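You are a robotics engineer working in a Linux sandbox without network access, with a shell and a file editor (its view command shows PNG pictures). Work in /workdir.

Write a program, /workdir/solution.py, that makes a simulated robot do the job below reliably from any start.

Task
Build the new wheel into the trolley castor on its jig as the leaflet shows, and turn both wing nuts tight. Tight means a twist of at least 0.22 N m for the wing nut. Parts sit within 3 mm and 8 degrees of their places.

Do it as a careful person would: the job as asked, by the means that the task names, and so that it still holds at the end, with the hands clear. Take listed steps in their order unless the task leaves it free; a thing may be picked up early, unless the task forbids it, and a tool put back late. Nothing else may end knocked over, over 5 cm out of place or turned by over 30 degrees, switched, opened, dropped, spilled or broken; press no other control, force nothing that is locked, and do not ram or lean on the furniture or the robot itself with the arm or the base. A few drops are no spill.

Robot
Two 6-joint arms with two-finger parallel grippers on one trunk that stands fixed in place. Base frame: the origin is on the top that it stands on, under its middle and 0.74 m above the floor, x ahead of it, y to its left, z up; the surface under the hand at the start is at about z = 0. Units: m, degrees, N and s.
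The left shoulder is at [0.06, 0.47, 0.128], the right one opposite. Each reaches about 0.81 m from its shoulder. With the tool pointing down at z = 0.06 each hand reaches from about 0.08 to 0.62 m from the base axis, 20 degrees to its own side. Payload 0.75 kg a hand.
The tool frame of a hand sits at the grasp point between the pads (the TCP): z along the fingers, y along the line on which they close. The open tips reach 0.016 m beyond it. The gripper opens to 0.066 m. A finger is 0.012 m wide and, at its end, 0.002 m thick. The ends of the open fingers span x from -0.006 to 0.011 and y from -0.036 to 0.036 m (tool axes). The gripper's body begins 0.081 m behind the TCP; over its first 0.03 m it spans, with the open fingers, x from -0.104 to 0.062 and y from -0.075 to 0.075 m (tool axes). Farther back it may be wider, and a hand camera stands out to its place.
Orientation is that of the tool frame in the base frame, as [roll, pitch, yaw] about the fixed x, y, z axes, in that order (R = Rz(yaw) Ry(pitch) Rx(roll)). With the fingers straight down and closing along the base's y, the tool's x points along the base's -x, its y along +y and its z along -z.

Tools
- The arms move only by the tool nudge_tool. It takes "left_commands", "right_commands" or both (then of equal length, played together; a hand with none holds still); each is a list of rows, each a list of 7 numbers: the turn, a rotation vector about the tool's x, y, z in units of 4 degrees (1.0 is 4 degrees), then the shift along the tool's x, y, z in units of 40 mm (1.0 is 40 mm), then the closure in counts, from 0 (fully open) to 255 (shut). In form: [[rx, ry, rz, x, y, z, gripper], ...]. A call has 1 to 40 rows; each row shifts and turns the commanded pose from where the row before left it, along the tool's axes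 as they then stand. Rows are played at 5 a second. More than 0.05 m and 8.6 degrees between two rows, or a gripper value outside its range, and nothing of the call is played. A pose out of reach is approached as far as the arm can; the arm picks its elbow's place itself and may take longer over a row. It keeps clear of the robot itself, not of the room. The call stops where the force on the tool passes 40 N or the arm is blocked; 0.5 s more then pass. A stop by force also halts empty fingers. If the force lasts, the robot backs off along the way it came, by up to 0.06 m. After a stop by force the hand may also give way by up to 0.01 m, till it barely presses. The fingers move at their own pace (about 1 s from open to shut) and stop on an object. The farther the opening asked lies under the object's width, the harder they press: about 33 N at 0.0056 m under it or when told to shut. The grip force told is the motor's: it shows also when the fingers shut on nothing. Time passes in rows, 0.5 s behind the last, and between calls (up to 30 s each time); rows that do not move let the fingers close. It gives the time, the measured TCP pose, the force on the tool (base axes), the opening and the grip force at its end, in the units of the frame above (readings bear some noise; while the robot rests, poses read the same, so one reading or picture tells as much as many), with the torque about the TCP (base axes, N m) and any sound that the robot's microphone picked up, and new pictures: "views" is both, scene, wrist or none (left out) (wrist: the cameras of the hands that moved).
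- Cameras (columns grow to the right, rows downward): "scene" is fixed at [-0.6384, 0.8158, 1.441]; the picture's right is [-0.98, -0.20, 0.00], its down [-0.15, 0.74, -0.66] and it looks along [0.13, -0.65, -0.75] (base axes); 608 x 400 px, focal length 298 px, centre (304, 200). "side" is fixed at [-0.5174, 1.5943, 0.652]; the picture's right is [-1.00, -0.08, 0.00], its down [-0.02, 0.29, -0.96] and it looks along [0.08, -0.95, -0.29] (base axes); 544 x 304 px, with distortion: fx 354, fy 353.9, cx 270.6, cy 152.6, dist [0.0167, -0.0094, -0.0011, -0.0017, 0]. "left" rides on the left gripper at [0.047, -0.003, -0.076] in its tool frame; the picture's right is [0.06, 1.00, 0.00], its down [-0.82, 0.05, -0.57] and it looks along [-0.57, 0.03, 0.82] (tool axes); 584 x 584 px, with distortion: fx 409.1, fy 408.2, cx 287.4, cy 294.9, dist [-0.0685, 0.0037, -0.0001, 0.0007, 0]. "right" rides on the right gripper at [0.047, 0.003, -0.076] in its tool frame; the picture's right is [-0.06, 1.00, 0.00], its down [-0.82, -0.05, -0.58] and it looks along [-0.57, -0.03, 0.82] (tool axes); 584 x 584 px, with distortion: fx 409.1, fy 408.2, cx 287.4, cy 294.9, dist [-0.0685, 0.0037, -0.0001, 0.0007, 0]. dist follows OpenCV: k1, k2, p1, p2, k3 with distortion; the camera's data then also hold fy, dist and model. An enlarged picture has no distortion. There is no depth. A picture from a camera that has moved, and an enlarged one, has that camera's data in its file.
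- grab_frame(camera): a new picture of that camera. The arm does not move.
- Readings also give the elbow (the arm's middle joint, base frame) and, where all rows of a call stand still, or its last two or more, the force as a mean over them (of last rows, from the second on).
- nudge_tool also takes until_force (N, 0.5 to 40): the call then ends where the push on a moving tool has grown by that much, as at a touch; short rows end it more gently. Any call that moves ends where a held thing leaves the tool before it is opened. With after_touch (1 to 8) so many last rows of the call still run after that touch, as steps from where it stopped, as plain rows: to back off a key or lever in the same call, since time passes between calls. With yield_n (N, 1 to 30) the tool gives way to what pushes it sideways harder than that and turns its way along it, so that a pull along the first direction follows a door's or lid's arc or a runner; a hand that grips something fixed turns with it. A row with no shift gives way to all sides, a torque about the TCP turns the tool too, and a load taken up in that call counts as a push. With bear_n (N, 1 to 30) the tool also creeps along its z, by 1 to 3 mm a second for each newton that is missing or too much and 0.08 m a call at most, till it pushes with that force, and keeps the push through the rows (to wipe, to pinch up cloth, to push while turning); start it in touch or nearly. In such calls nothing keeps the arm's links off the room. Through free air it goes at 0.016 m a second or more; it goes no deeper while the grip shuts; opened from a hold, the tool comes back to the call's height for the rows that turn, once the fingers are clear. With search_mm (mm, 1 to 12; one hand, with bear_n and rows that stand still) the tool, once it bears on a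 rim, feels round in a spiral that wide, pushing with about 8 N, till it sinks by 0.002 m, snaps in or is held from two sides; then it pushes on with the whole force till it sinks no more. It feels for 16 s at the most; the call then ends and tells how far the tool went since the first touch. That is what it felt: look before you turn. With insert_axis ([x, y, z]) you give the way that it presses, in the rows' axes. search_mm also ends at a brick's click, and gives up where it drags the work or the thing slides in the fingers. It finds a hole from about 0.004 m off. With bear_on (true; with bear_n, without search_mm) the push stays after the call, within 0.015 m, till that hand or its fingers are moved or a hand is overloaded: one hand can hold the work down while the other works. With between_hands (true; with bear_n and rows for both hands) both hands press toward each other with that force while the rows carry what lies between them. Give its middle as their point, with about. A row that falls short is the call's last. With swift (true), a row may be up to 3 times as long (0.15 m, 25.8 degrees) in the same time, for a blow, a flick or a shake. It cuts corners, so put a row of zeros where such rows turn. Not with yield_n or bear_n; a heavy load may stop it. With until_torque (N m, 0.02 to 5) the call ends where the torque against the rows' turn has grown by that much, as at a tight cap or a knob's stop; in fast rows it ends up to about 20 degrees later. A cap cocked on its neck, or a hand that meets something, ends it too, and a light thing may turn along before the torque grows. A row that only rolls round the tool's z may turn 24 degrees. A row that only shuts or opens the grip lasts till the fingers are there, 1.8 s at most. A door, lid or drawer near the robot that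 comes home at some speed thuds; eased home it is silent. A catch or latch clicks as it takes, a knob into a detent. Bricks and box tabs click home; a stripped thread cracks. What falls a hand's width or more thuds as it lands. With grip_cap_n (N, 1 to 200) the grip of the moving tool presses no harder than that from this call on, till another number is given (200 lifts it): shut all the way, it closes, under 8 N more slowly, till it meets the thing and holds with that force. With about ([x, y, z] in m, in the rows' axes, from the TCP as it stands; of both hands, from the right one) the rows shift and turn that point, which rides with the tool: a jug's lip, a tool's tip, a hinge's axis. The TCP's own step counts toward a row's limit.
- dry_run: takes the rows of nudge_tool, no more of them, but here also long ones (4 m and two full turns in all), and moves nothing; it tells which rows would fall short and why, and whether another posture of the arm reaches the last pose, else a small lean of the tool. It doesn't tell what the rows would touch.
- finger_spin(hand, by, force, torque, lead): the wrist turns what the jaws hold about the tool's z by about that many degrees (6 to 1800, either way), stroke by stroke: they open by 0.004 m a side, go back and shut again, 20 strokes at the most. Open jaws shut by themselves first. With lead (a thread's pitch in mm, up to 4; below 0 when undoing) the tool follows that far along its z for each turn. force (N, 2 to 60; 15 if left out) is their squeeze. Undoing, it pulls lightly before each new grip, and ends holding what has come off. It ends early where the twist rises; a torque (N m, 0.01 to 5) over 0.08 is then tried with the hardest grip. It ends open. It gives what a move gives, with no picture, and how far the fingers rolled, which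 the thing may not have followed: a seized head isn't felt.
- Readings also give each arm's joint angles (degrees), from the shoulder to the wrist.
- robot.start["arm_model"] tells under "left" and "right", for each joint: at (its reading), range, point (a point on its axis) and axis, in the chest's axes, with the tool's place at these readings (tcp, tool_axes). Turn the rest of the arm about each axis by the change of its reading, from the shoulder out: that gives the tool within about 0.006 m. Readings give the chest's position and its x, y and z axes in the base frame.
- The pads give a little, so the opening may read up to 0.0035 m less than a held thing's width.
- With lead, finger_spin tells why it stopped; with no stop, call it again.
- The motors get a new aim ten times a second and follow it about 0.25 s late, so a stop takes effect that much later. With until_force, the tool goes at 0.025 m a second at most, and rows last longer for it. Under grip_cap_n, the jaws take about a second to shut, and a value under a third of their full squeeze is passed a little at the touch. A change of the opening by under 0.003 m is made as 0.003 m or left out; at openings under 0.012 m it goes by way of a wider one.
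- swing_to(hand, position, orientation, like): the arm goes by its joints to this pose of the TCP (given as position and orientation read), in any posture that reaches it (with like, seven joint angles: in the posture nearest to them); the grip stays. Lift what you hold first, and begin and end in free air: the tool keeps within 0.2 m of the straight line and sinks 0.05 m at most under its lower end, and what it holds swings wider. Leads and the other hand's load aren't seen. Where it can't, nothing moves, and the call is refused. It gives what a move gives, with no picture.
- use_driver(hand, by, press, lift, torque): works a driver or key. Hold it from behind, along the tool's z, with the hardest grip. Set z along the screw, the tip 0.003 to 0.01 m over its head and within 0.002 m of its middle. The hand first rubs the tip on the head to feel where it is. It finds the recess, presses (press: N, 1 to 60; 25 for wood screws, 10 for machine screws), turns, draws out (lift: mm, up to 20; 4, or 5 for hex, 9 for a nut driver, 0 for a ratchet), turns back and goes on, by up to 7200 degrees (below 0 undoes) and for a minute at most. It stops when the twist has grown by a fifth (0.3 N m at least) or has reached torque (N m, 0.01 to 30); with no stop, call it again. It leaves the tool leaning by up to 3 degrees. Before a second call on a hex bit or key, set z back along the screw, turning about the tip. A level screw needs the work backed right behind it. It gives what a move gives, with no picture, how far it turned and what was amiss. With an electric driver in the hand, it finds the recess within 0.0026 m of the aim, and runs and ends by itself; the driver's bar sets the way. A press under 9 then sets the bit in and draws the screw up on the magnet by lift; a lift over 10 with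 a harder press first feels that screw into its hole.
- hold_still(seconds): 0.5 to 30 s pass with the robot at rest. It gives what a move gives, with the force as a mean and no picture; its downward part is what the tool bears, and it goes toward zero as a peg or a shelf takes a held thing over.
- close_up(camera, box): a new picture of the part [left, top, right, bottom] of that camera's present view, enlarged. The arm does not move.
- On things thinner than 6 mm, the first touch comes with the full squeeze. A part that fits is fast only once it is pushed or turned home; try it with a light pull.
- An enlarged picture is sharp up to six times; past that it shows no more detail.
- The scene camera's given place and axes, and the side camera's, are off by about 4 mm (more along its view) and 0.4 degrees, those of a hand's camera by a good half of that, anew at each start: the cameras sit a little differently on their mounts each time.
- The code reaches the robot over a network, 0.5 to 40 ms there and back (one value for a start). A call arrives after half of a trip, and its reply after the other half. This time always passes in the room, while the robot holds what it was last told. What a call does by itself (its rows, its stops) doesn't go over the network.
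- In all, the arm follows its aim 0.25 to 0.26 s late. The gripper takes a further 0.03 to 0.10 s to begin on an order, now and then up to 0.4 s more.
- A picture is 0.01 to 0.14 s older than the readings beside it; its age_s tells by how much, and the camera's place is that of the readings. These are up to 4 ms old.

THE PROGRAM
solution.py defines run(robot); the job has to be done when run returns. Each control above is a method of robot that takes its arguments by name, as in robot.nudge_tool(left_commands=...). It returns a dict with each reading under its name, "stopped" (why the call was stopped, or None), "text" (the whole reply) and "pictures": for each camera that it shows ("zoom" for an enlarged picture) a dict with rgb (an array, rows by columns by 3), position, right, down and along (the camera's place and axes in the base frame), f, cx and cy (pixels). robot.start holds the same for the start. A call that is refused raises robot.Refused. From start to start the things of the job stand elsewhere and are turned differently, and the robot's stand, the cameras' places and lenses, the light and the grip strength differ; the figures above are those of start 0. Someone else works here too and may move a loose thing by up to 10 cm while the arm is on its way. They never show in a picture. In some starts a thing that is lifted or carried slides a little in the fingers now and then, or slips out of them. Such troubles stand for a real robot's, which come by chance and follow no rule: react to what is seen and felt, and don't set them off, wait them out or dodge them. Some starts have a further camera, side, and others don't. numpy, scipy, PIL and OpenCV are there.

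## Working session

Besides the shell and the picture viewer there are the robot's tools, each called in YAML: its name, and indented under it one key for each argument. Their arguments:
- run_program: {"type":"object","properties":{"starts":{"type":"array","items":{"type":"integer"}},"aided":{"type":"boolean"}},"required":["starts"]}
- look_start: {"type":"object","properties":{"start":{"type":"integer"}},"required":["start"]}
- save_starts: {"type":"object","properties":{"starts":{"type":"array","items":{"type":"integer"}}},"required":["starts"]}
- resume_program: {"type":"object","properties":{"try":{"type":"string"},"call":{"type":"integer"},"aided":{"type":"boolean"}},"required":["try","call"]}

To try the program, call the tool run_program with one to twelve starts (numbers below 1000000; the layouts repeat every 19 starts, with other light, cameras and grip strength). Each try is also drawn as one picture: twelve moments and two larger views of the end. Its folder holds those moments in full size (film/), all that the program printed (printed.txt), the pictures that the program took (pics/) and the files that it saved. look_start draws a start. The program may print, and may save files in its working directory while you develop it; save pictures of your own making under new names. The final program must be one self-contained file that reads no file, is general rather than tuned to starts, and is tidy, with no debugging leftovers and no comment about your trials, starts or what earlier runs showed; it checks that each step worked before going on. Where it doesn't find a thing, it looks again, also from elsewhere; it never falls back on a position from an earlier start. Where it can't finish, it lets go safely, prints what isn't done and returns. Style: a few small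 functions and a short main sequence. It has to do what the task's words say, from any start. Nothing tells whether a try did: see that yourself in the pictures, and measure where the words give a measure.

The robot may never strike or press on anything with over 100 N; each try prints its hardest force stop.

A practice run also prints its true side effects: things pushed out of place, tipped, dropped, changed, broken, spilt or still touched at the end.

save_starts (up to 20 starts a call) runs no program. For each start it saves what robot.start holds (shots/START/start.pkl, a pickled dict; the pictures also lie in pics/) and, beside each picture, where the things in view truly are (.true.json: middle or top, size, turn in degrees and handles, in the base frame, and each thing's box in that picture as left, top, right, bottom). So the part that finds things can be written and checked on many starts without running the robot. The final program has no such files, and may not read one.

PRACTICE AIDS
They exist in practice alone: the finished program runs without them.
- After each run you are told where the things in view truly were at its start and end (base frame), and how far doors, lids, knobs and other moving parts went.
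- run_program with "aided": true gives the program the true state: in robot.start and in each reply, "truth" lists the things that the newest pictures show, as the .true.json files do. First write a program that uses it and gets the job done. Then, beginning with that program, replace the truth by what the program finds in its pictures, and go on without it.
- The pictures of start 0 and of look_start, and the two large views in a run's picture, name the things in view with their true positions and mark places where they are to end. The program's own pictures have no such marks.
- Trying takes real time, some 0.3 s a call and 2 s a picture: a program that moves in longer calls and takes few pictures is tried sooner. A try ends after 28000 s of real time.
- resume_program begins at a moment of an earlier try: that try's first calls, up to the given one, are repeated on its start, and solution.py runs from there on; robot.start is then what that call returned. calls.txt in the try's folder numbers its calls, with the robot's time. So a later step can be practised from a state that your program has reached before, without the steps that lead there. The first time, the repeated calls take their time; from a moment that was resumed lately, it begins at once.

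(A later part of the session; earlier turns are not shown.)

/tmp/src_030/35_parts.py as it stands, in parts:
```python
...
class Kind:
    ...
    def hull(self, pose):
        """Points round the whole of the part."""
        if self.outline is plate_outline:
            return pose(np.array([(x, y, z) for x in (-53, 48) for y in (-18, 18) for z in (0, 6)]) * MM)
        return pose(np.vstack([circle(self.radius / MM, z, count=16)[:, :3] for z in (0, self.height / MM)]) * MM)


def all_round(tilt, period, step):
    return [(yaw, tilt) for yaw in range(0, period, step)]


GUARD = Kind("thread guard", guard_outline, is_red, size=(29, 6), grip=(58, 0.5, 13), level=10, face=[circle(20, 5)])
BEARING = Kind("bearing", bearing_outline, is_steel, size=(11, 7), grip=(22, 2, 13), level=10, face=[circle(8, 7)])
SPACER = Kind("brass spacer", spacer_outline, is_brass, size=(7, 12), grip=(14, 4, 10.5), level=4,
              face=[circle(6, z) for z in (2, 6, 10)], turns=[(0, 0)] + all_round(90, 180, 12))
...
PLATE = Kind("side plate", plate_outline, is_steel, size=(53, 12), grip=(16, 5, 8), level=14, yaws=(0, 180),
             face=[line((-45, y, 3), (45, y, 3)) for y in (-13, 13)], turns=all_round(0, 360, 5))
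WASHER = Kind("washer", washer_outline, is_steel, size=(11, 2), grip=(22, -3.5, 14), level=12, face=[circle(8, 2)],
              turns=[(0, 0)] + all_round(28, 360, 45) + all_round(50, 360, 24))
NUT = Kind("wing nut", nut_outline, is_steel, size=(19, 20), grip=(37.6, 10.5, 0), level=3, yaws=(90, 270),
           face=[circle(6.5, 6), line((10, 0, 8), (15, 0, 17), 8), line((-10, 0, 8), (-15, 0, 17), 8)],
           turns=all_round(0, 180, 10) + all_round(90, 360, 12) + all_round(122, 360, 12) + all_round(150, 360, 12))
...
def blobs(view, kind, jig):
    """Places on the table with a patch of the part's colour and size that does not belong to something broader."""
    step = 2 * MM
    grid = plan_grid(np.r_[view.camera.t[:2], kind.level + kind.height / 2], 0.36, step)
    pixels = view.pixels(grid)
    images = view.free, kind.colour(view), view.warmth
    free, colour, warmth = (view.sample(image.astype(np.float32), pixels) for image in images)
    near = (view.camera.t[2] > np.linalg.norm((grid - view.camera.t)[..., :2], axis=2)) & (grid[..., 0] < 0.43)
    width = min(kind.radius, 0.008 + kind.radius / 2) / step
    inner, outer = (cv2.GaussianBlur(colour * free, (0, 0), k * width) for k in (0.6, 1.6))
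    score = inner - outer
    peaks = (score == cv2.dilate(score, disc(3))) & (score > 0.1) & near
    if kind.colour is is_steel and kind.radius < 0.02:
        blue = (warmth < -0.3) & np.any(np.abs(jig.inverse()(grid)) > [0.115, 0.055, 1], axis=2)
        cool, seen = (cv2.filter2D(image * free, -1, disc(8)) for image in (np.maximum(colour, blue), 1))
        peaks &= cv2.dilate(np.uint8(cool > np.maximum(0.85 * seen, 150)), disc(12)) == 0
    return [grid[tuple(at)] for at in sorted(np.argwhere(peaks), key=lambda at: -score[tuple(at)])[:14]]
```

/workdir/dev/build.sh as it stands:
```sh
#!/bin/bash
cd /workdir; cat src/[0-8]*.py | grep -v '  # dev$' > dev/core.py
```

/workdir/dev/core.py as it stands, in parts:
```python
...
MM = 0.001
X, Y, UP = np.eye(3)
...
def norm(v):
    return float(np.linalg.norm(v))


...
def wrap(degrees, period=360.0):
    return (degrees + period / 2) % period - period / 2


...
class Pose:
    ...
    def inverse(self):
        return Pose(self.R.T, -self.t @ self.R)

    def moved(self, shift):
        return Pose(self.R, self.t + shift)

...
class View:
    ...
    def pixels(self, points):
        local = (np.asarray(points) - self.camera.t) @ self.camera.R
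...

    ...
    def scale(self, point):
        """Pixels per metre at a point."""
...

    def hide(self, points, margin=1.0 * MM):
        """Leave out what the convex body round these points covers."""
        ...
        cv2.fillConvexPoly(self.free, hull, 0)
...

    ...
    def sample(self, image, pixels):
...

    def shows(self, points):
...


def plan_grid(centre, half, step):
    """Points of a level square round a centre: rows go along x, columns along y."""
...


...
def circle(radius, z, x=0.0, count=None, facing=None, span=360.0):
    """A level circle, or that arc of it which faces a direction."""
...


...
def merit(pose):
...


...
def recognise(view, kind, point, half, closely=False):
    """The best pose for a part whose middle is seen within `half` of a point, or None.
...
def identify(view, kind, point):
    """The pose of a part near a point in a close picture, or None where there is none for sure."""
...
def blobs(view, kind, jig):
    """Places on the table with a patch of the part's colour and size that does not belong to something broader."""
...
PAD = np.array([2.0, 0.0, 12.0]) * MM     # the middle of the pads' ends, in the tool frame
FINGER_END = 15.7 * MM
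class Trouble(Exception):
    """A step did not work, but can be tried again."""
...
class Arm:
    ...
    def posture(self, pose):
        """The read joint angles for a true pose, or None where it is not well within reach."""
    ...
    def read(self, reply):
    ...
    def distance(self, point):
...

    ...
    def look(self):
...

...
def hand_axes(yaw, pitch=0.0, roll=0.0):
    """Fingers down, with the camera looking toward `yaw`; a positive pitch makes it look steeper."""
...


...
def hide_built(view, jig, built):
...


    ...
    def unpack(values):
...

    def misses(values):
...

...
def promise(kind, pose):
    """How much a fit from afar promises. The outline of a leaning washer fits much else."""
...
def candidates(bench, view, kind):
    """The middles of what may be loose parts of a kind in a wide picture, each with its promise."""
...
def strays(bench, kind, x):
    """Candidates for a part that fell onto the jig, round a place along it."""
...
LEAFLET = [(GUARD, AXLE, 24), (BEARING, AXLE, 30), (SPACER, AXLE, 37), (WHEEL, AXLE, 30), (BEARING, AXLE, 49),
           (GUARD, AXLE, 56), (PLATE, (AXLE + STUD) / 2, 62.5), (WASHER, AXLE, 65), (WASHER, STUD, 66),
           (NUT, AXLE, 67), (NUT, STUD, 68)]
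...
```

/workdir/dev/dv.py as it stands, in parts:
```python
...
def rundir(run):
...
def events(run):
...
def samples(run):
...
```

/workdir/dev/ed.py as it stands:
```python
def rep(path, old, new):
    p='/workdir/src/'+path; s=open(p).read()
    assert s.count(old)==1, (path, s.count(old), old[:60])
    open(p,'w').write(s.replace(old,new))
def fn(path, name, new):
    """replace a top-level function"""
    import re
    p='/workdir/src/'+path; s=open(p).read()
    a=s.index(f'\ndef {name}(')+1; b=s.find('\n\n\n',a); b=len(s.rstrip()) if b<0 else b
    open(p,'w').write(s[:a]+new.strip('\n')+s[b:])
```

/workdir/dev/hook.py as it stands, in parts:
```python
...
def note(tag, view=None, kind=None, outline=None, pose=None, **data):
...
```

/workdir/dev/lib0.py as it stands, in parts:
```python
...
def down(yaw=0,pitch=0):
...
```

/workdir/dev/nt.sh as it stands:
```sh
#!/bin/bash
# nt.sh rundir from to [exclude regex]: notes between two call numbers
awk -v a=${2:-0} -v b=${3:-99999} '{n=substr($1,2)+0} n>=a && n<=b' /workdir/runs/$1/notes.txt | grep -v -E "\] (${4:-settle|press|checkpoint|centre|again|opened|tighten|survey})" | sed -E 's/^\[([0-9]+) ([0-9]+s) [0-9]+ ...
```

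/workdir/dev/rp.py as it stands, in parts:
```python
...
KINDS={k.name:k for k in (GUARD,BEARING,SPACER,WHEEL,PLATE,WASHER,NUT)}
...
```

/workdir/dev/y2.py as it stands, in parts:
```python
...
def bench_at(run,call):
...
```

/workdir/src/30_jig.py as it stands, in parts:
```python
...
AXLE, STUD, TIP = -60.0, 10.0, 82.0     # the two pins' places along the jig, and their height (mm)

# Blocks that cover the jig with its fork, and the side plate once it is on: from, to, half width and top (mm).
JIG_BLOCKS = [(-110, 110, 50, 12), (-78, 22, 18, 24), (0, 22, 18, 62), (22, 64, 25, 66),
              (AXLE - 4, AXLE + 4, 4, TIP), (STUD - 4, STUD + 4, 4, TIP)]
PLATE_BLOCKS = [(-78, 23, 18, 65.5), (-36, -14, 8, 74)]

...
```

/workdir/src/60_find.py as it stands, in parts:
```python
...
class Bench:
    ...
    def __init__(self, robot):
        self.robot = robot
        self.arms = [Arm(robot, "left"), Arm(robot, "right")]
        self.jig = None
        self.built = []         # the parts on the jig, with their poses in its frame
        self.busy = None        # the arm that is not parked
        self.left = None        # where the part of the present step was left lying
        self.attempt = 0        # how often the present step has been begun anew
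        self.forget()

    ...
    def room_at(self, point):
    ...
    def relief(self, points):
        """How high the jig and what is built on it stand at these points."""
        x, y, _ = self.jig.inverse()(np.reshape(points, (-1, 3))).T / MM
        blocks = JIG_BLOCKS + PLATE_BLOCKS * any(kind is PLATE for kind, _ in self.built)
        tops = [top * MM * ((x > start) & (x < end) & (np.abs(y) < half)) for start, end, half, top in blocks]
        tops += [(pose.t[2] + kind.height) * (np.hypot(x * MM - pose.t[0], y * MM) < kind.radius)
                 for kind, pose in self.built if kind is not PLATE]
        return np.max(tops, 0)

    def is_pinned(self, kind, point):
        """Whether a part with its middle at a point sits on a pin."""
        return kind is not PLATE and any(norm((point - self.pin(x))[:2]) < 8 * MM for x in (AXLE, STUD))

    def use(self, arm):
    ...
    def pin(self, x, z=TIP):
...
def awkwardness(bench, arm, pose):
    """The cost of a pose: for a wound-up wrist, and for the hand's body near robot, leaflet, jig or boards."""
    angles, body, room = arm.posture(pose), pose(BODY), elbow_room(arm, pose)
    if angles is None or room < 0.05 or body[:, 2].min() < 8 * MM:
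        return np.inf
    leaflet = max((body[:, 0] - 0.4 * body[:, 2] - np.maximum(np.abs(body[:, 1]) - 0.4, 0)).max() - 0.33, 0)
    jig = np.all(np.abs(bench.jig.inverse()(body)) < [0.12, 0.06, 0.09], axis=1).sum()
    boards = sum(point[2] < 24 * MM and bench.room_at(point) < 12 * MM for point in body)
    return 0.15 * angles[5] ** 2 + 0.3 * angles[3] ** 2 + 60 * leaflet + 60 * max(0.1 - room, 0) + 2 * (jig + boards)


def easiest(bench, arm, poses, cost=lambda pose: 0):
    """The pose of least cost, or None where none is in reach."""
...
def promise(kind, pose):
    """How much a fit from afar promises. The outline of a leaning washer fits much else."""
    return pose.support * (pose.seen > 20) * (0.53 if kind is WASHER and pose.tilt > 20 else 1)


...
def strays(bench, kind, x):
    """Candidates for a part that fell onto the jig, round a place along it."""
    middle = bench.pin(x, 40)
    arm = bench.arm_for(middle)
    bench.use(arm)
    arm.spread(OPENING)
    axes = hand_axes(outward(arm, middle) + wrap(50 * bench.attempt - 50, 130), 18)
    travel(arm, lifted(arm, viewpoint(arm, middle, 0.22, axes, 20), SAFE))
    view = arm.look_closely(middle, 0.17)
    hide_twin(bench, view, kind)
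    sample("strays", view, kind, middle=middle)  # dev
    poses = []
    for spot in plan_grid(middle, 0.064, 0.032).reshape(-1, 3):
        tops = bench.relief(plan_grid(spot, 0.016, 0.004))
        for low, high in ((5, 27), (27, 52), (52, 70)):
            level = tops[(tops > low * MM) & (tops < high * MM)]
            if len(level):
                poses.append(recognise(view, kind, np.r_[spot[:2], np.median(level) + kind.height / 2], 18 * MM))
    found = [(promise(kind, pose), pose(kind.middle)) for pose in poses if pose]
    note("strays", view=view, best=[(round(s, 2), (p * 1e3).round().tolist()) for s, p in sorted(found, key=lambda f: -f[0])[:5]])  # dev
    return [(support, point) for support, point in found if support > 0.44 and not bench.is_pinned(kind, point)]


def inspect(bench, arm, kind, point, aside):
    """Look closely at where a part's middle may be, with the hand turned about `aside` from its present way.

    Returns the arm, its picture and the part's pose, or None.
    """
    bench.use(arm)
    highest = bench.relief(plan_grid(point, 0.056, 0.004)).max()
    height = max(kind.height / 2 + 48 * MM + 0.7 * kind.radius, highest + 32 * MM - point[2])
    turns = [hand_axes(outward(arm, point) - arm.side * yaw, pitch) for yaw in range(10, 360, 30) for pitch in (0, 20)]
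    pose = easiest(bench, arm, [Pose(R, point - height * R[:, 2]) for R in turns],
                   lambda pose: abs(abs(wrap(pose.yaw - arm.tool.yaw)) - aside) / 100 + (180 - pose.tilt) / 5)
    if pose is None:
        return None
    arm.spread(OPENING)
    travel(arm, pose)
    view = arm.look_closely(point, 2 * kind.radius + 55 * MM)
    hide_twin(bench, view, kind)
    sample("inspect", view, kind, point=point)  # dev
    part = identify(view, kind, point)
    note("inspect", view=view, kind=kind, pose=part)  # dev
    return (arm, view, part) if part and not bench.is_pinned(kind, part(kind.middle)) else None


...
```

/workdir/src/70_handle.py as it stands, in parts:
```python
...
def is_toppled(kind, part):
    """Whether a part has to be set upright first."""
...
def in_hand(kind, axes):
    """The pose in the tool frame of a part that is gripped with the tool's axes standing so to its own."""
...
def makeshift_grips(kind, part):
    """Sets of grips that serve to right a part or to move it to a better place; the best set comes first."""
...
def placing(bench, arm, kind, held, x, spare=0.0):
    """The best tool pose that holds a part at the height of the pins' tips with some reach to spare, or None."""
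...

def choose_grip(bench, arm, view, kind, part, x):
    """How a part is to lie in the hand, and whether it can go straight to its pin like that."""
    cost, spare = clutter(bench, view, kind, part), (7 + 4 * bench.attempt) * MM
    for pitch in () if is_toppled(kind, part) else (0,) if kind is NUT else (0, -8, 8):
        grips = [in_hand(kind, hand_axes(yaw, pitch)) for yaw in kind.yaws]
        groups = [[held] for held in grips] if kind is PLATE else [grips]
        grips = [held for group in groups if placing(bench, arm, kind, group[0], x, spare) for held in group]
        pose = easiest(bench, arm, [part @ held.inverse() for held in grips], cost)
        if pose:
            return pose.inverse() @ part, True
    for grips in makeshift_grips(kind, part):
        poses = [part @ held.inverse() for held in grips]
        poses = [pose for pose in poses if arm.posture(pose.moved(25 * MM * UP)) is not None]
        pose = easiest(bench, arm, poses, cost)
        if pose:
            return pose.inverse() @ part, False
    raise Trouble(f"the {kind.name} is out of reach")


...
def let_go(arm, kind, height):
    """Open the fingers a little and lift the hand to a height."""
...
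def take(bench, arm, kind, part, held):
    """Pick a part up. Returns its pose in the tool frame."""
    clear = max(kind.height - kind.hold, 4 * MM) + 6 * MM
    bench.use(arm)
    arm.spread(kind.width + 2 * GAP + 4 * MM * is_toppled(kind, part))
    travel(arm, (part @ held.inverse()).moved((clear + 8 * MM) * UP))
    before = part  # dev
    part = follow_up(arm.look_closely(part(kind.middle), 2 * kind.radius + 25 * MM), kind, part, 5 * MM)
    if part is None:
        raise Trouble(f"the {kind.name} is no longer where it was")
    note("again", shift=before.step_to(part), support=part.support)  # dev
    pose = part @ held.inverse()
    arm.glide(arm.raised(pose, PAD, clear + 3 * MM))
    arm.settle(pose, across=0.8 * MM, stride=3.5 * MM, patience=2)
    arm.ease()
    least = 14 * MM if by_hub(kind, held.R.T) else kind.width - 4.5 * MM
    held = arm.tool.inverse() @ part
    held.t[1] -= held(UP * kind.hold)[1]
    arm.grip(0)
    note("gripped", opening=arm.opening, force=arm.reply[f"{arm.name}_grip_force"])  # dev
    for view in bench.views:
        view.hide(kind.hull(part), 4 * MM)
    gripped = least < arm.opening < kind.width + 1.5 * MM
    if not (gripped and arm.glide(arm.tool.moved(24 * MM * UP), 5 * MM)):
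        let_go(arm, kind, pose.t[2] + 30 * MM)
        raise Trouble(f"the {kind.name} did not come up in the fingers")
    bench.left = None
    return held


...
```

View /workdir/pics/a.png

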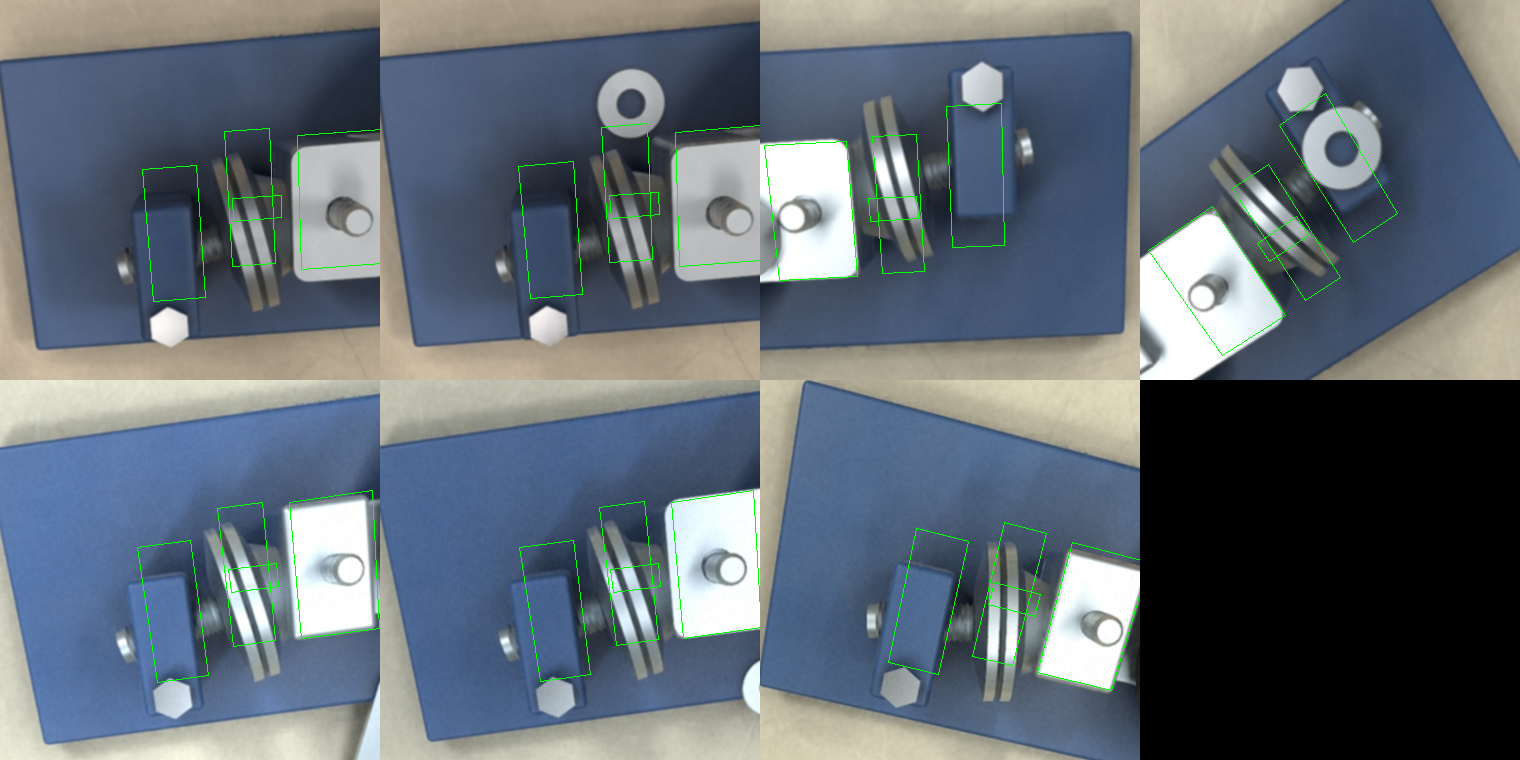

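```bash
cd /workdir && cp -r src /tmp/src_031 && cd dev && python3 - <<'E'
from ed import *
rep('30_jig.py','''# Blocks that cover the jig with its fork, and the side plate once it is on: from, to, half width and top (mm).
JIG_BLOCKS = [(-110, 110, 50, 12), (-78, 22, 18, 24), (0, 22, 18, 62), (22, 64, 25, 66),
              (AXLE - 4, AXLE + 4, 4, TIP), (STUD - 4, STUD + 4, 4, TIP)]
PLATE_BLOCKS = [(-78, 23, 18, 65.5), (-36, -14, 8, 74)]''','''# Blocks that cover the jig with its fork, and the side plate once it is on: x from and to, y from and to, top (mm).
JIG_BLOCKS = [(-110, 110, -50, 50, 12), (-78, 22, -18, 18, 24), (0, 22, -18, 18, 62), (22, 42, -12, 31, 62),
              (42, 68, -3, 37, 56), (52, 64, 25, 37, 62)] + [(x - 4, x + 4, -4, 4, TIP) for x in (AXLE, STUD)]
PLATE_BLOCKS = [(-78, 23, -18, 18, 65.5), (-36, -14, -8, 8, 74)]''')
rep('60_find.py','''        tops = [top * MM * ((x > start) & (x < end) & (np.abs(y) < half)) for start, end, half, top in blocks]''',
'''        tops = [top * MM * ((x > x0) & (x < x1) & (y > y0) & (y < y1)) for x0, x1, y0, y1, top in blocks]''')
rep('60_find.py','''    def is_pinned(self, kind, point):
        """Whether a part with its middle at a point sits on a pin."""
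        return kind is not PLATE and any(norm((point - self.pin(x))[:2]) < 8 * MM for x in (AXLE, STUD))
''','''    def may_lie_loose(self, kind, point):
        """Whether a part with its middle at a point would neither sit on a pin nor float over the jig."""
        pinned = kind is not PLATE and any(norm((point - self.pin(x))[:2]) < 8 * MM for x in (AXLE, STUD))
        ground = np.percentile(self.relief(plan_grid(point, kind.radius, kind.radius / 4)), 80)
        return not pinned and (ground == 0 or point[2] < ground + kind.radius + 6 * MM)
''')
rep('60_find.py','if support > 0.44 and not bench.is_pinned(kind, point)]','if support > 0.44 and bench.may_lie_loose(kind, point)]')
rep('60_find.py','if part and not bench.is_pinned(kind, part(kind.middle)) else None','if part and bench.may_lie_loose(kind, part(kind.middle)) else None')
rep('35_parts.py','(grid[..., 0] < 0.43)','(grid[..., 0] < 0.51)')
rep('35_parts.py','''level=10, face=[circle(8, 7)])
SPACER''','''level=10, face=[circle(8, 7)],
               turns=[(0, 0)] + all_round(32, 360, 30) + all_round(58, 360, 20))
SPACER''')
rep('60_find.py','''    """How much a fit from afar promises. The outline of a leaning washer fits much else."""
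    return pose.support * (pose.seen > 20) * (0.53 if kind is WASHER and pose.tilt > 20 else 1)''','''    """How much a fit from afar promises. The outline of a leaning ring fits much else."""
    return pose.support * (pose.seen > 20) * ({WASHER: 0.53, BEARING: 0.7}.get(kind, 1) if pose.tilt > 20 else 1)''')
rep('60_find.py','''    leaflet = max((body[:, 0] - 0.4 * body[:, 2] - np.maximum(np.abs(body[:, 1]) - 0.4, 0)).max() - 0.33, 0)
    jig = np.all(np.abs(bench.jig.inverse()(body)) < [0.12, 0.06, 0.09], axis=1).sum()
    boards = sum(point[2] < 24 * MM and bench.room_at(point) < 12 * MM for point in body)
''','''    bare = np.array([bench.room_at(point) for point in body])
    leaflet = max((body[:, 0] - 0.4 * body[:, 2] - np.maximum(np.abs(body[:, 1]) - 0.4, bare)).max() - 0.33, 0)
    jig = np.all(np.abs(bench.jig.inverse()(body)) < [0.12, 0.06, 0.09], axis=1).sum()
    boards = np.sum((body[:, 2] < 24 * MM) & (bare < 12 * MM))
''')
rep('60_find.py','''        self.attempt = 0        # how often''','''        self.misses = []        # the tool poses in which a grip failed
        self.attempt = 0        # how often''')
fn('70_handle.py','clutter','''
def beside(kind, points):
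    """Points at both fingers that hold a part, from their x, their distance from the pad and from its end (mm)."""
    one = np.array(list(points)) * [MM, MM, -MM] + [0, kind.width / 2, FINGER_END]
    return np.vstack([one, one * [1, -1, 1]])


def hindrance(bench, kind, pose):
    """How many mm too soon the fingers would meet the jig on their way down. A like grip that failed counts too."""
    fingers = pose(beside(kind, ((x, y, z) for z in range(0, 50, 8) for y in (1 + z / 10, 4 + z / 4, 7 + z / 2.3)
                                 for x in np.linspace(-2 - z / 2.7, 8.5 + z / 5, 4))))
    tops = bench.relief(fingers)
    alike = sum(norm(pose(PAD) - miss(PAD)) < 10 * MM and abs(pose.R[:, 1] @ miss.R[:, 1]) > 0.85
                and pose.axis @ miss.axis > 0.97 for miss in bench.misses)
    return np.max((tops - fingers[:, 2])[tops > 0], initial=0) / MM + 4 * alike ** 2


def clutter(view, kind, part):
    """A cost of tool poses, for edges in the picture where the fingers come down."""
    view.hide(kind.hull(part), 1.5 * MM)
    tone = cv2.GaussianBlur(view.tone, (0, 0), 0.5 * MM * view.scale(part.t))
    slope = np.linalg.norm(np.dstack(np.gradient(tone, axis=(0, 1))), axis=2) * MM * view.scale(part.t)
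    edges = (np.clip(slope / 0.05 - 0.4, 0, 1) * view.free).astype(np.float32)
    room = beside(kind, product(range(-5, 12, 2), range(1, 12), (0, 8)))
    return lambda pose: 12 * float(view.sample(edges, view.pixels(pose(room))[:, None]).mean())
''')
fn('70_handle.py','choose_grip','''
def proper_grips(bench, arm, kind, x):
    """Sets of grips with which an upright part can go straight to its pin; the best set comes first."""
    spare = min(7 + 4 * bench.attempt, 20) * MM
    for pitch in (0,) if kind is NUT else (0, -8, 8):
        grips = [in_hand(kind, hand_axes(yaw, pitch)) for yaw in kind.yaws]
        groups = [[held] for held in grips] if kind is PLATE else [grips]
        yield [held for group in groups if placing(bench, arm, kind, group[0], x, spare) for held in group]


def choose_grip(bench, arm, view, kind, part, x):
    """How a part is to lie in the hand, and whether it can go straight to its pin like that."""
    cost = clutter(view, kind, part)
    for allowed, ready in product((5, 9, 14, 30, 90), (False,) if is_toppled(kind, part) else (True, False)):
        for grips in proper_grips(bench, arm, kind, x) if ready else makeshift_grips(kind, part):
            poses = [part @ held.inverse() for held in grips]
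            poses = [pose for pose in poses if hindrance(bench, kind, pose) < allowed
                     and (ready or arm.posture(pose.moved(25 * MM * UP)) is not None)]
            pose = easiest(bench, arm, poses, cost)
            if pose:
                note("hindrance", mm=round(hindrance(bench, kind, pose)))  # dev
                return pose.inverse() @ part, ready
    raise Trouble(f"the {kind.name} is out of reach")
''')
rep('70_handle.py','''        let_go(arm, kind, pose.t[2] + 30 * MM)
        raise''','''        bench.misses.append(pose)
        let_go(arm, kind, pose.t[2] + 30 * MM)
        raise''')
E
cd ..; dev/build.sh; cat dev/y9.py; grep -n "def " dev/dv.py
```

```text
"""y9.py kind RUNS: identify() on logged inspect pictures against the truth"""
from rp import *
from multiprocessing import Pool
cv2.setNumThreads(1)
def one(run):
    out=[]; ev=[e for e in events(run) if e[0]=='call']
    import re
    at={int(m[2]):int(m[1]) for m in re.finditer(r'^\[(\d+) .*? inspect .*? n(\d+)',open(rundir(run)+'/notes.txt').read(),re.M)}
    ss=[s for s in samples(run) if s['tag']=='inspect' and s['kind']==sys.argv[1]]
    for s in ss[:14]:
        v=unpack(s['view']); k=KINDS[s['kind']]; part=identify(v,k,s['point'])
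        ts=[t for t in ev[at[s['note']]-1][2].get('truth') or [] if k.name.split()[-1] in t['name'] and norm((t['centre']-s['point'])[:2])<0.025]
        out.append((f"{ts[0]['tilt']:.0f},{ts[0]['centre'][2]*1e3:.0f}" if ts else '-')+'>'+(f"{part.tilt:.0f},{part(k.middle)[2]*1e3:.0f}m{100*merit(part):.0f}" if part else '-'))
    return run,out
if __name__=='__main__':
    for r,o in Pool(2).map(one,sys.argv[2:]): print(r,*o)
5:def cam_of(p): return Pose(squared_up(np.stack([p['right'],p['down'],p['along']],1)),p['position'])
6:def tool_of(r,h): return Pose(Rotation.from_euler('xyz',r[h+'_orientation'],degrees=True).as_matrix(),r[h+'_position'])
7:def show(view,outline=None,pose=None,im=None,col=(0,255,0),gam=1.0,s=1):
19:def rundir(run):
25:def events(run):
31:def pic(p):
33:def full(r):
37:def bgr(p): return np.ascontiguousarray(p['rgb'][...,::-1])
42:    def __init__(s,run,upto=None):
44:    def __getattr__(s,name):
45:        def call(**kw):
52:def marks(ev,tag): return [e[2] for e in ev if e[0]=='mark' and e[1]==tag]
53:def all_truth(ev):
59:def locate(v,c,rings,z,half=25,step=0.25):
67:def samples(run):
```

```bash
cd /workdir/dev && python3 - <<'E'
from ed import *
rep('70_handle.py','''    cost = clutter(view, kind, part)
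    for allowed,''','''    crowding = clutter(view, kind, part)
    for allowed,''')
rep('70_handle.py','''            pose = easiest(bench, arm, poses, cost)
            if pose:
                note("hindrance"''','''            pose = easiest(bench, arm, poses, lambda pose: crowding(pose) + 0.7 * hindrance(bench, kind, pose))
            if pose:
                note("hindrance"''')
E
./build.sh; cat > z3.py <<'E'
"""z3.py RUN..: for the last step of each run: strays, inspect, grips against truth"""
from y2 import *
import core, re, time
from multiprocessing import Pool
cv2.setNumThreads(1)
core.clears_robot=lambda *a:True
def one(run):
    out=[run]; ev=[e for e in events(run) if e[0]=='call']; txt=open(rundir(run)+'/notes.txt').read()
    at={int(m[2]):int(m[1]) for m in re.finditer(r'^\[(\d+) .*? (?:inspect|strays) .*?n(\d\d\d)',txt,re.M)}
    last=int(re.findall(r'^\[(\d+) .*=====',txt,re.M)[-1])
    ss=[s for s in samples(run) if s['tag']=='inspect' and at.get(s['note'],0)>last]
    for s in ss[1:7]:
        call=at[s['note']]; b,_=bench_at(run,call); v=unpack(s['view']); k=KINDS[s['kind']]; part=identify(v,k,s['point'])
        arm=[a for a in b.arms if a.name==ev[call-1][1][1]['camera']][0]
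        ts=[t for t in ev[call-1][2].get('truth') or [] if k.name.split()[-1] in t['name'] and norm((t['centre']-s['point'])[:2])<0.03 and norm((t['centre']-b.pin(AXLE))[:2])>0.008]
        w=f"  n{s['note']} {k.name} true "+(f"{(b.jig.inverse()(ts[0]['centre'])*1e3).round()} t{ts[0]['tilt']:.0f}" if ts else '-')+' seen '+(f"{(b.jig.inverse()(part(k.middle))*1e3).round()} t{part.tilt:.0f} m{100*merit(part):.0f} loose={b.may_lie_loose(k,part(k.middle))}" if part else '-')
        if part and b.may_lie_loose(k,part(k.middle)):
            t=time.time()
            try:
                held,ready=choose_grip(b,arm,v,k,part,LEAFLET[len(b.built)][1]); pose=part@held.inverse()
                w+=f" grip ready={ready} lean={180-pose.tilt:.0f} yaw={wrap(pose.yaw-b.jig.yaw):.0f} hind={hindrance(b,k,pose):.0f} {time.time()-t:.1f}s"
            except Trouble as e: w+=' '+str(e)
        out.append(w)
    return '\n'.join(out)
if __name__=='__main__':
    for o in Pool(2).map(one,sys.argv[1:]): print(o)
E
time python3 z3.py 31:69 31:72 31:78 31:70 31:71 31:75 31:80 31:76
```

```text
31:69
  n35 bearing true [-112. -112.   20.] t0 seen [-118. -114.   20.] t0 m100 loose=True grip ready=True lean=0 yaw=-175 hind=0 0.2s
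  n43 bearing true [-52.   1.  33.] t0 seen [-48.  -4.  86.] t0 m70 loose=False
  n45 bearing true [-52.   1.  33.] t0 seen -
  n46 bearing true [-52.   1.  33.] t0 seen [-55.  -9.  87.] t1 m70 loose=False
  n48 bearing true [-52.   1.  33.] t0 seen [-49.  -4.  89.] t0 m75 loose=False
  n50 bearing true [-52.   1.  33.] t0 seen -
31:72
  n30 bearing true [-34.  -4.  55.] t142 seen [-33.  -4.  55.] t40 m99 loose=True grip ready=False lean=0 yaw=172 hind=4 0.0s
  n32 bearing true - seen -
  n45 bearing true - seen -
  n46 bearing true - seen -
  n54 bearing true - seen -
  n55 bearing true - seen -
31:78
  n35 bearing true - seen -
  n38 bearing true - seen -
  n43 bearing true - seen -
  n47 bearing true - seen -
  n48 bearing true - seen -
  n67 bearing true - seen -
31:70
  n70 washer true [ 33. -26.  15.] t0 seen [ 28. -27.  14.] t0 m100 loose=True grip ready=True lean=8 yaw=99 hind=3 0.3s
  n71 washer true [ 33. -26.  15.] t0 seen [ 28. -27.  15.] t0 m100 loose=True grip ready=True lean=8 yaw=99 hind=2 0.3s
  n72 washer true [ 33. -26.  15.] t0 seen [ 29. -27.  15.] t0 m100 loose=True grip ready=True lean=8 yaw=99 hind=2 0.3s
  n73 washer true [ 33. -26.  15.] t0 seen [ 28. -27.  15.] t0 m100 loose=True grip ready=True lean=8 yaw=99 hind=2 0.3s
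31:71
  n86 washer true - seen -
  n87 washer true [-3. -7. 72.] t30 seen -
  n90 washer true [-3. -7. 72.] t30 seen -
  n92 washer true - seen -
  n94 washer true - seen -
  n96 washer true - seen -
31:75
  n18 brass spacer true [44. 65.  7.] t90 seen [48. 62.  1.] t94 m88 loose=True grip ready=False lean=26 yaw=-127 hind=11 0.0s
  n21 brass spacer true [38. 65.  7.] t90 seen [41. 64.  5.] t90 m82 loose=True grip ready=False lean=26 yaw=-124 hind=0 0.0s
  n24 brass spacer true [37. 61.  7.] t90 seen [43. 62. -3.] t93 m96 loose=True grip ready=False lean=13 yaw=60 hind=9 0.0s
  n27 brass spacer true [37. 61.  7.] t90 seen [40. 60.  5.] t90 m82 loose=True grip ready=False lean=26 yaw=-120 hind=8 0.0s
31:80
  n82 washer true [-14.  44.  15.] t0 seen [-16.  46.  15.] t0 m100 loose=True grip ready=True lean=8 yaw=-120 hind=2 0.2s
  n84 washer true [-16.  40.  15.] t0 seen [-17.  42.  15.] t0 m92 loose=True grip ready=False lean=15 yaw=-120 hind=3 0.3s
  n87 washer true [-14.  39.  15.] t0 seen [-17.  42.  15.] t0 m99 loose=True grip ready=False lean=15 yaw=-120 hind=3 0.3s
  n90 washer true [-15.  39.  15.] t0 seen [-17.  42.  13.] t5 m96 loose=True grip ready=False lean=13 yaw=-108 hind=6 0.5s
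31:76
  n89 wing nut true [ 49. 126.  10.] t0 seen [ 48. 124.  11.] t1 m84 loose=True grip ready=True lean=1 yaw=13 hind=0 0.1s
  n91 wing nut true - seen -
  n92 wing nut true - seen -
  n96 wing nut true [ 61. 187.  10.] t0 seen [ 59. 186.  11.] t1 m79 loose=True grip ready=True lean=1 yaw=14 hind=0 0.1s
  n98 wing nut true [183.   8.  10.] t0 seen [184.   9.  10.] t1 m86 loose=True grip ready=True lean=1 yaw=-86 hind=0 0.1s
  n104 wing nut true [ 86. -74.   7.] t121 seen [ 88. -75.   7.] t121 m92 loose=True grip ready=False lean=47 yaw=123 hind=4 0.0s
real	0m24.933s
user	0m42.433s
sys	0m1.571s
```

```bash
cd /workdir/dev && cat > z4.py <<'E'
"""z4.py RUN..: candidates of all kinds in survey views beyond x=0.39, and tilted bearings, against truth"""
from y2 import *
import core, re, time
from multiprocessing import Pool
cv2.setNumThreads(1)
def one(run):
    out=[]; txt=open(rundir(run)+'/notes.txt').read()
    calls=[int(m) for m in re.findall(r'^\[(\d+) .*? survey ',txt,re.M)]
    calls=calls[:14]; n=0
    for call in calls:
        b,ev=bench_at(run,call); arm=[a for a in b.arms if a.name==ev[call-1][1][1]['camera']][0]
        truth=ev[call-1][2].get('truth') or []
        for k in KINDS.values():
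            v=arm.look()
            for s,p in candidates(b,v,k):
                ok=any(k.name.split()[-1] in t['name'] and 'board' not in t['name'] and norm((t['centre']-p)[:2])<0.025 for t in truth)
                if p[0]>0.39 or (k is BEARING and not ok): out.append(f"{call}:{k.name[-6:]}{'+' if ok else '!'}{s:.2f}@{p[0]:.2f},{p[1]:.2f}")
    return f'{run} ({len(calls)}) '+' '.join(out)
if __name__=='__main__':
    for o in Pool(2).imap(one,sys.argv[1:]): print(o,flush=True)
E
time python3 z4.py 31:73 31:69 31:71 31:72 31:78 30:57 30:66 30:59 30:60 30:61 30:63
```

```text
31:73 (14) 115:earing!0.46@0.23,-0.19 115: plate!0.59@0.43,-0.10 215:spacer+0.96@0.47,0.35 215: plate!0.47@0.47,0.24 217:spacer+0.76@0.47,0.35 223:earing!0.47@0.23,-0.14 223:earing!0.47@0.23,-0.19
31:69 (9) 202:earing!0.60@0.19,-0.23 202:earing!0.46@0.23,-0.11 202:earing!0.50@0.23,-0.17
31:71 (14) 110:earing!0.50@0.40,-0.20 110: plate!0.46@0.42,-0.13 110:ng nut!0.50@0.42,-0.21 503: plate!0.57@0.46,0.14 615:earing!0.49@0.17,-0.24
31:72 (14) 38: plate!0.45@0.45,0.15 246: plate!0.59@0.44,0.11 269:earing!0.47@0.34,-0.06 274: plate!0.49@0.44,-0.22
31:78 (14) 38: plate!0.46@0.40,0.19 246: plate!0.59@0.41,-0.15 282: plate!0.45@0.40,0.19 314:earing!0.68@0.40,-0.11 335:earing!0.53@0.22,-0.15 348: plate!0.54@0.41,-0.15 350:earing!0.45@0.22,-0.22
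30:57 (14) 214: plate!0.49@0.43,-0.14 435:earing!0.60@0.05,-0.20
30:66 (14) 38: plate!0.44@0.40,0.18 429: plate!0.48@0.40,0.14 486:earing!0.49@0.20,-0.26 490:earing!0.58@0.17,-0.02 490:earing!0.58@0.17,-0.03
30:59 (8) 38: plate!0.46@0.40,0.19 160:earing!0.45@0.22,0.06 236: plate!0.57@0.41,-0.15 487: plate!0.57@0.41,-0.15 489: plate!0.48@0.42,-0.14
30:60 (8) 413:earing!0.59@0.30,-0.01 467:earing!0.48@0.30,-0.00 528:earing!0.46@0.16,-0.30 694:earing!0.46@0.16,-0.30
30:61 (6) 38:earing!0.50@0.38,0.36 198:earing!0.60@0.21,-0.09 372:earing!0.52@0.21,-0.15 374: plate!0.46@0.42,0.00
30:63 (6) 32: plate!0.46@0.41,0.17 214:earing!0.52@0.24,-0.17 214: plate!0.49@0.43,-0.17 415:earing!0.48@0.17,-0.20
real	2m5.732s
user	3m56.909s
sys	0m3.077s
```

```bash
cd /workdir/dev && python3 - <<'E'
from ed import *
fn('60_find.py','on_leaflet','''
def leaflet_share(view, point, radius):
    """How much of what lies round a point at the table's back has not the colour of table or wood."""
    if point[0] < 0.34:
        return 0
    ring = point + np.vstack([circle(radius / MM + gap, 0, count=24)[:, :3] for gap in (8, 16, 24)]) * MM
    ring = ring[view.shows(ring)]
    return np.mean(view.sample(view.warmth, view.pixels(ring)[:, None]) < -0.1) if len(ring) >= 12 else 1
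''')
fn('60_find.py','candidates','''
def candidates(bench, view, kind):
    """The middles of what may be loose parts of a kind in a wide picture, each with its promise."""
    hide_built(view, bench.jig, bench.built)
    found = []
    for point in blobs(view, kind, bench.jig):
        paper = leaflet_share(view, point, kind.radius)
        on_robot = point[0] < -0.06 or norm(point) < 0.07 or min(arm.distance(point) for arm in bench.arms) < 0.11
        pose = None if on_robot or paper > 0.5 else recognise(view, kind, point, 0.3 * kind.radius + 5 * MM)
        if pose and promise(kind, pose) > 0.44 + 0.6 * paper:
            found.append((promise(kind, pose), pose(kind.middle)))
    return found
''')
E
./build.sh; time python3 z4.py 31:73 31:72 31:78 30:59; cat > z5.py <<'E'
"""z5.py RUN..: strays on the logged pictures against truth"""
from y2 import *
import core, re, time
from multiprocessing import Pool
cv2.setNumThreads(1)
core.travel=lambda *a:None
def one(run):
    out=[run]; ev=[e for e in events(run) if e[0]=='call']; txt=open(rundir(run)+'/notes.txt').read()
    at={int(m[2]):int(m[1]) for m in re.finditer(r'^\[(\d+) .*? (?:inspect|strays) .*?n(\d\d\d)',txt,re.M)}
    for s in [s for s in samples(run) if s['tag']=='strays' and s['kind']==sys.argv[1]][:8]:
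        call=at[s['note']]; b,_=bench_at(run,call); v=unpack(s['view']); k=KINDS[s['kind']]
        for a in b.arms: a.look_closely=lambda *x:v
        b.use=lambda a:None; t=time.time()
        x=(b.jig.inverse()(s['middle'])*1e3)[0]
        f=sorted(strays(b,k,x),key=lambda f:-f[0])
        ts=[t for t in ev[call-1][2].get('truth') or [] if k.name.split()[-1] in t['name'] and 0.12>norm((t['centre']-b.pin(AXLE))[:2])>0.012]
        out.append(f"  n{s['note']} true "+' '.join(f"{(b.jig.inverse()(q['centre'])*1e3).round().astype(int).tolist()} t{q['tilt']:.0f}" for q in ts)+' found '+' '.join(f"{m:.2f}{(b.jig.inverse()(p)*1e3).round().astype(int).tolist()}" for m,p in f[:3]))
    return '\n'.join(out)
if __name__=='__main__':
    for o in Pool(2).map(one,sys.argv[2:]): print(o)
E
time python3 z5.py bearing 31:69 31:72 31:78 31:70
```

```text
31:73 (14) 115:earing!0.46@0.23,-0.19 215:spacer+0.96@0.47,0.35 217:spacer+0.76@0.47,0.35 223:earing!0.47@0.23,-0.14 223:earing!0.47@0.23,-0.19
31:72 (14) 246: plate!0.59@0.44,0.11
31:78 (14) 314:earing!0.68@0.40,-0.11 335:earing!0.53@0.22,-0.15 350:earing!0.45@0.22,-0.22
30:59 (8) 160:earing!0.45@0.22,0.06
31:69
  n39 true [-25, 11, 55] t135 found 0.64[-34, 10, 57] 0.64[-34, 10, 57] 0.45[-31, 15, 5]
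  n40 true [-25, 11, 55] t135 found 
31:72
  n28 true [-34, -4, 55] t142 found 0.61[-32, -3, 55]
  n29 true [-34, -4, 55] t142 found 
  n58 true [-34, -4, 55] t142 found 0.62[-32, -4, 56] 0.60[33, 11, 67] 0.46[-27, -2, 11]
  n59 true [-34, -4, 55] t142 found 0.45[-6, -4, 64]
  n68 true [-51, 21, 56] t93 found 
  n69 true [-51, 21, 56] t93 found 
31:78
  n31 true [-79, 0, 55] t48 found 0.45[-84, -6, 57]
  n32 true [-79, 0, 55] t48 found 
  n61 true [-79, 0, 55] t48 found 0.47[-85, -6, 56]
  n62 true  found 
  n86 true [-79, 0, 55] t48 found 0.49[-84, -6, 55]
  n87 true [-79, 0, 55] t48 found 
  n108 true [-79, 0, 55] t48 found 0.47[-79, -5, 54]
  n109 true [-79, 0, 55] t48 found 
31:70
real	0m52.750s
user	1m30.926s
sys	0m1.626s

real	0m38.396s
user	1m2.526s
sys	0m0.896s
```

```bash
cd /workdir/dev && python3 - <<'E'
from ed import *
rep('60_find.py','''    """Candidates for a part that fell onto the jig, round a place along it."""''','''    """Candidates for a part that fell onto the jig, round a place along it. Likely ones go before those in store."""''')
rep('60_find.py','''    return [(support, point) for support, point in found if support > 0.44 and bench.may_lie_loose(kind, point)]''','''    return [(support + 0.5 * (support > 0.58), point) for support, point in found
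            if support > 0.44 and bench.may_lie_loose(kind, point)]''')
E
./build.sh; grep -n "=====\|DROP" ../runs/031_start77/notes.txt | cut -c1-150; ./nt.sh 031_start77 300 2000 "settle|checkpoint|survey|again|opened" | awk '!/ press /{print; c=0} / press /{c++; if(c%4==1)print}' | head -70
```

```text
2:[36 84s 154] ===== thread guard 
31:[70 119s 233] ===== bearing 
44:[87 138s 272] DROP bearing  where=[([-198.0, -250.0, 20.0], 0), ([-29.0, -17.0, 31.0], 19)]
106:[169 242s 508] ===== brass spacer 
137:[205 280s 588] ===== wheel 
152:[228 313s 658] DROP wheel  where=[([-46.0, -0.0, 77.0], 65)]
194:[284 389s 823] ===== bearing 
302 gripped opening=20.5 force=22.4
307 free bearing n040 at=[298.5,-23.8,93.1] tilt=0.7 sup=1.00/67
307 held shift=[-0.52,-0.06,-1.68,-0.0,0.0,0.04] support=1.0
307 tip n041 shift=[-0.46,0.99,-0.0] at=[310.8,-10.5,82.0] tilt=0.0 sup=1.00/37
333 placed bearing n042 high=28.68 at=[309.9,-9.7,77.7] tilt=0.4 sup=0.36/24
339 press left=27.28 miss=[0.05,0.58,0.01,-0.37,-0.05,-0.06] force=[2.8,-4.1,3.4]
343 press left=26.33 miss=[0.73,0.92,-0.01,0.43,0.11,0.1] force=[-2.6,5.0,11.9]
347 press left=26.23 miss=[0.83,0.83,-0.01,0.44,0.11,0.2] force=[2.3,-6.3,25.6]
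351 press left=26.23 miss=[0.51,1.42,-0.01,0.58,0.23,-0.0] force=[-8.2,11.7,26.3]
355 STOPPED why=stopped in row 3 (left hand): the force on the tool passed its limit at 40 N (the readings are from after the stop); th
355 press left=25.84 miss=[0.82,0.83,-0.02,0.35,-0.09,0.2] force=[3.1,-6.7,6.3]
356 risen miss=[0.84,1.28,-11.1,0.21,-0.09,0.22] force=[-0.7,0.7,-3.3]
358 placed bearing n043 high=21.32 at=[310.0,-9.3,70.3] tilt=0.7 sup=0.45/28
364 press left=29.01 miss=[-0.5,0.76,-0.0,0.08,0.07,-0.09] force=[0.3,-0.5,1.6]
368 press left=25.94 miss=[0.89,1.1,-0.01,0.68,0.31,0.25] force=[-3.5,4.2,12.8]
372 press left=25.86 miss=[0.17,1.6,-0.02,0.64,0.02,-0.14] force=[-2.3,0.2,28.6]
376 press left=25.64 miss=[0.69,1.0,-0.01,0.45,0.12,0.26] force=[3.9,-13.4,32.7]
380 press left=25.6 miss=[0.71,0.98,0.0,0.09,0.21,0.07] force=[3.2,-10.0,38.4]
381 STOPPED why=stopped in row 1 (left hand): the force on the tool passed its limit at 40 N (the readings are from after the stop); th
381 press left=25.5 miss=[0.5,1.47,0.0,0.24,0.34,0.07] force=[4.8,-7.7,7.0]
382 risen miss=[0.93,0.85,-10.1,-0.06,0.08,0.07] force=[-0.4,0.0,-2.8]
384 placed bearing n044 high=19.53 at=[309.8,-10.2,68.5] tilt=0.4 sup=0.41/26
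390 press left=27.89 miss=[-0.36,0.02,0.01,-0.14,0.02,-0.11] force=[0.6,-0.4,2.8]
394 press left=25.71 miss=[-0.77,-0.07,-0.01,0.07,-0.07,-0.04] force=[-3.2,8.4,13.5]
398 press left=24.98 miss=[1.73,1.43,0.0,0.24,0.34,0.05] force=[-2.0,3.1,25.7]
402 press left=22.28 miss=[3.29,2.89,-0.03,0.78,-0.12,0.31] force=[-1.7,-4.5,30.0]
406 press left=15.92 miss=[3.79,3.07,-0.01,0.36,0.05,0.27] force=[-2.7,-2.8,32.4]
410 press left=9.81 miss=[3.12,3.42,-0.05,0.96,-0.35,0.1] force=[-3.2,-3.7,31.1]
414 press left=9.74 miss=[3.34,3.49,-0.02,0.72,0.1,0.4] force=[-9.7,8.0,32.0]
418 press left=9.54 miss=[3.46,2.8,-0.02,0.49,-0.1,0.2] force=[1.3,-10.8,34.6]
425 risen miss=[0.7,3.69,-33.67,1.24,0.26,0.22] force=[4.9,-10.5,0.3]
427 placed bearing n045 high=8.39 at=[311.8,-9.7,57.4] tilt=0.7 sup=0.33/21
435 press left=27.76 miss=[-1.9,0.95,0.0,0.08,0.07,-0.28] force=[1.2,-1.9,2.3]
439 press left=25.58 miss=[-1.62,0.57,-0.0,0.31,0.14,0.08] force=[-3.6,8.9,13.3]
443 press left=25.93 miss=[-1.5,0.54,0.02,0.27,0.63,-0.12] force=[-4.4,11.6,22.6]
447 press left=25.78 miss=[-1.1,-0.32,-0.0,0.31,0.13,-0.13] force=[2.8,-2.8,32.2]
449 STOPPED why=stopped in row 3 (left hand): the force on the tool passed its limit at 41 N (the readings are from after the stop); th
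449 press left=25.74 miss=[-1.4,0.25,0.01,0.34,0.55,-0.12] force=[2.4,-5.5,7.1]
450 risen miss=[-1.25,0.22,-14.39,0.11,0.35,-0.08] force=[1.1,-0.4,-3.4]
452 placed bearing n046 high=9.21 at=[311.8,-9.4,58.2] tilt=2.4 sup=0.34/22
459 press left=25.01 miss=[0.72,0.37,0.01,-0.3,-0.11,0.04] force=[1.8,-2.1,3.0]
463 press left=9.82 miss=[0.23,0.39,0.0,0.22,0.21,0.08] force=[0.4,-4.8,11.3]
467 press left=9.72 miss=[0.14,0.29,0.0,0.15,0.15,0.09] force=[-2.2,2.2,19.1]
471 press left=9.82 miss=[-0.07,0.48,0.0,0.3,0.28,0.08] force=[-2.3,4.7,31.3]
475 press left=9.84 miss=[-0.19,0.79,-0.01,0.43,0.13,0.08] force=[-9.6,14.5,24.0]
476 STOPPED why=stopped in row 3 (left hand): the force on the tool passed its limit at 40 N (the readings are from after the stop); th
476 press left=9.73 miss=[0.33,0.3,-0.0,0.36,0.2,0.08] force=[0.0,-2.4,5.1]
477 risen miss=[0.77,-0.54,-27.38,-0.22,-0.05,0.14] force=[1.0,-1.8,-3.3]
```

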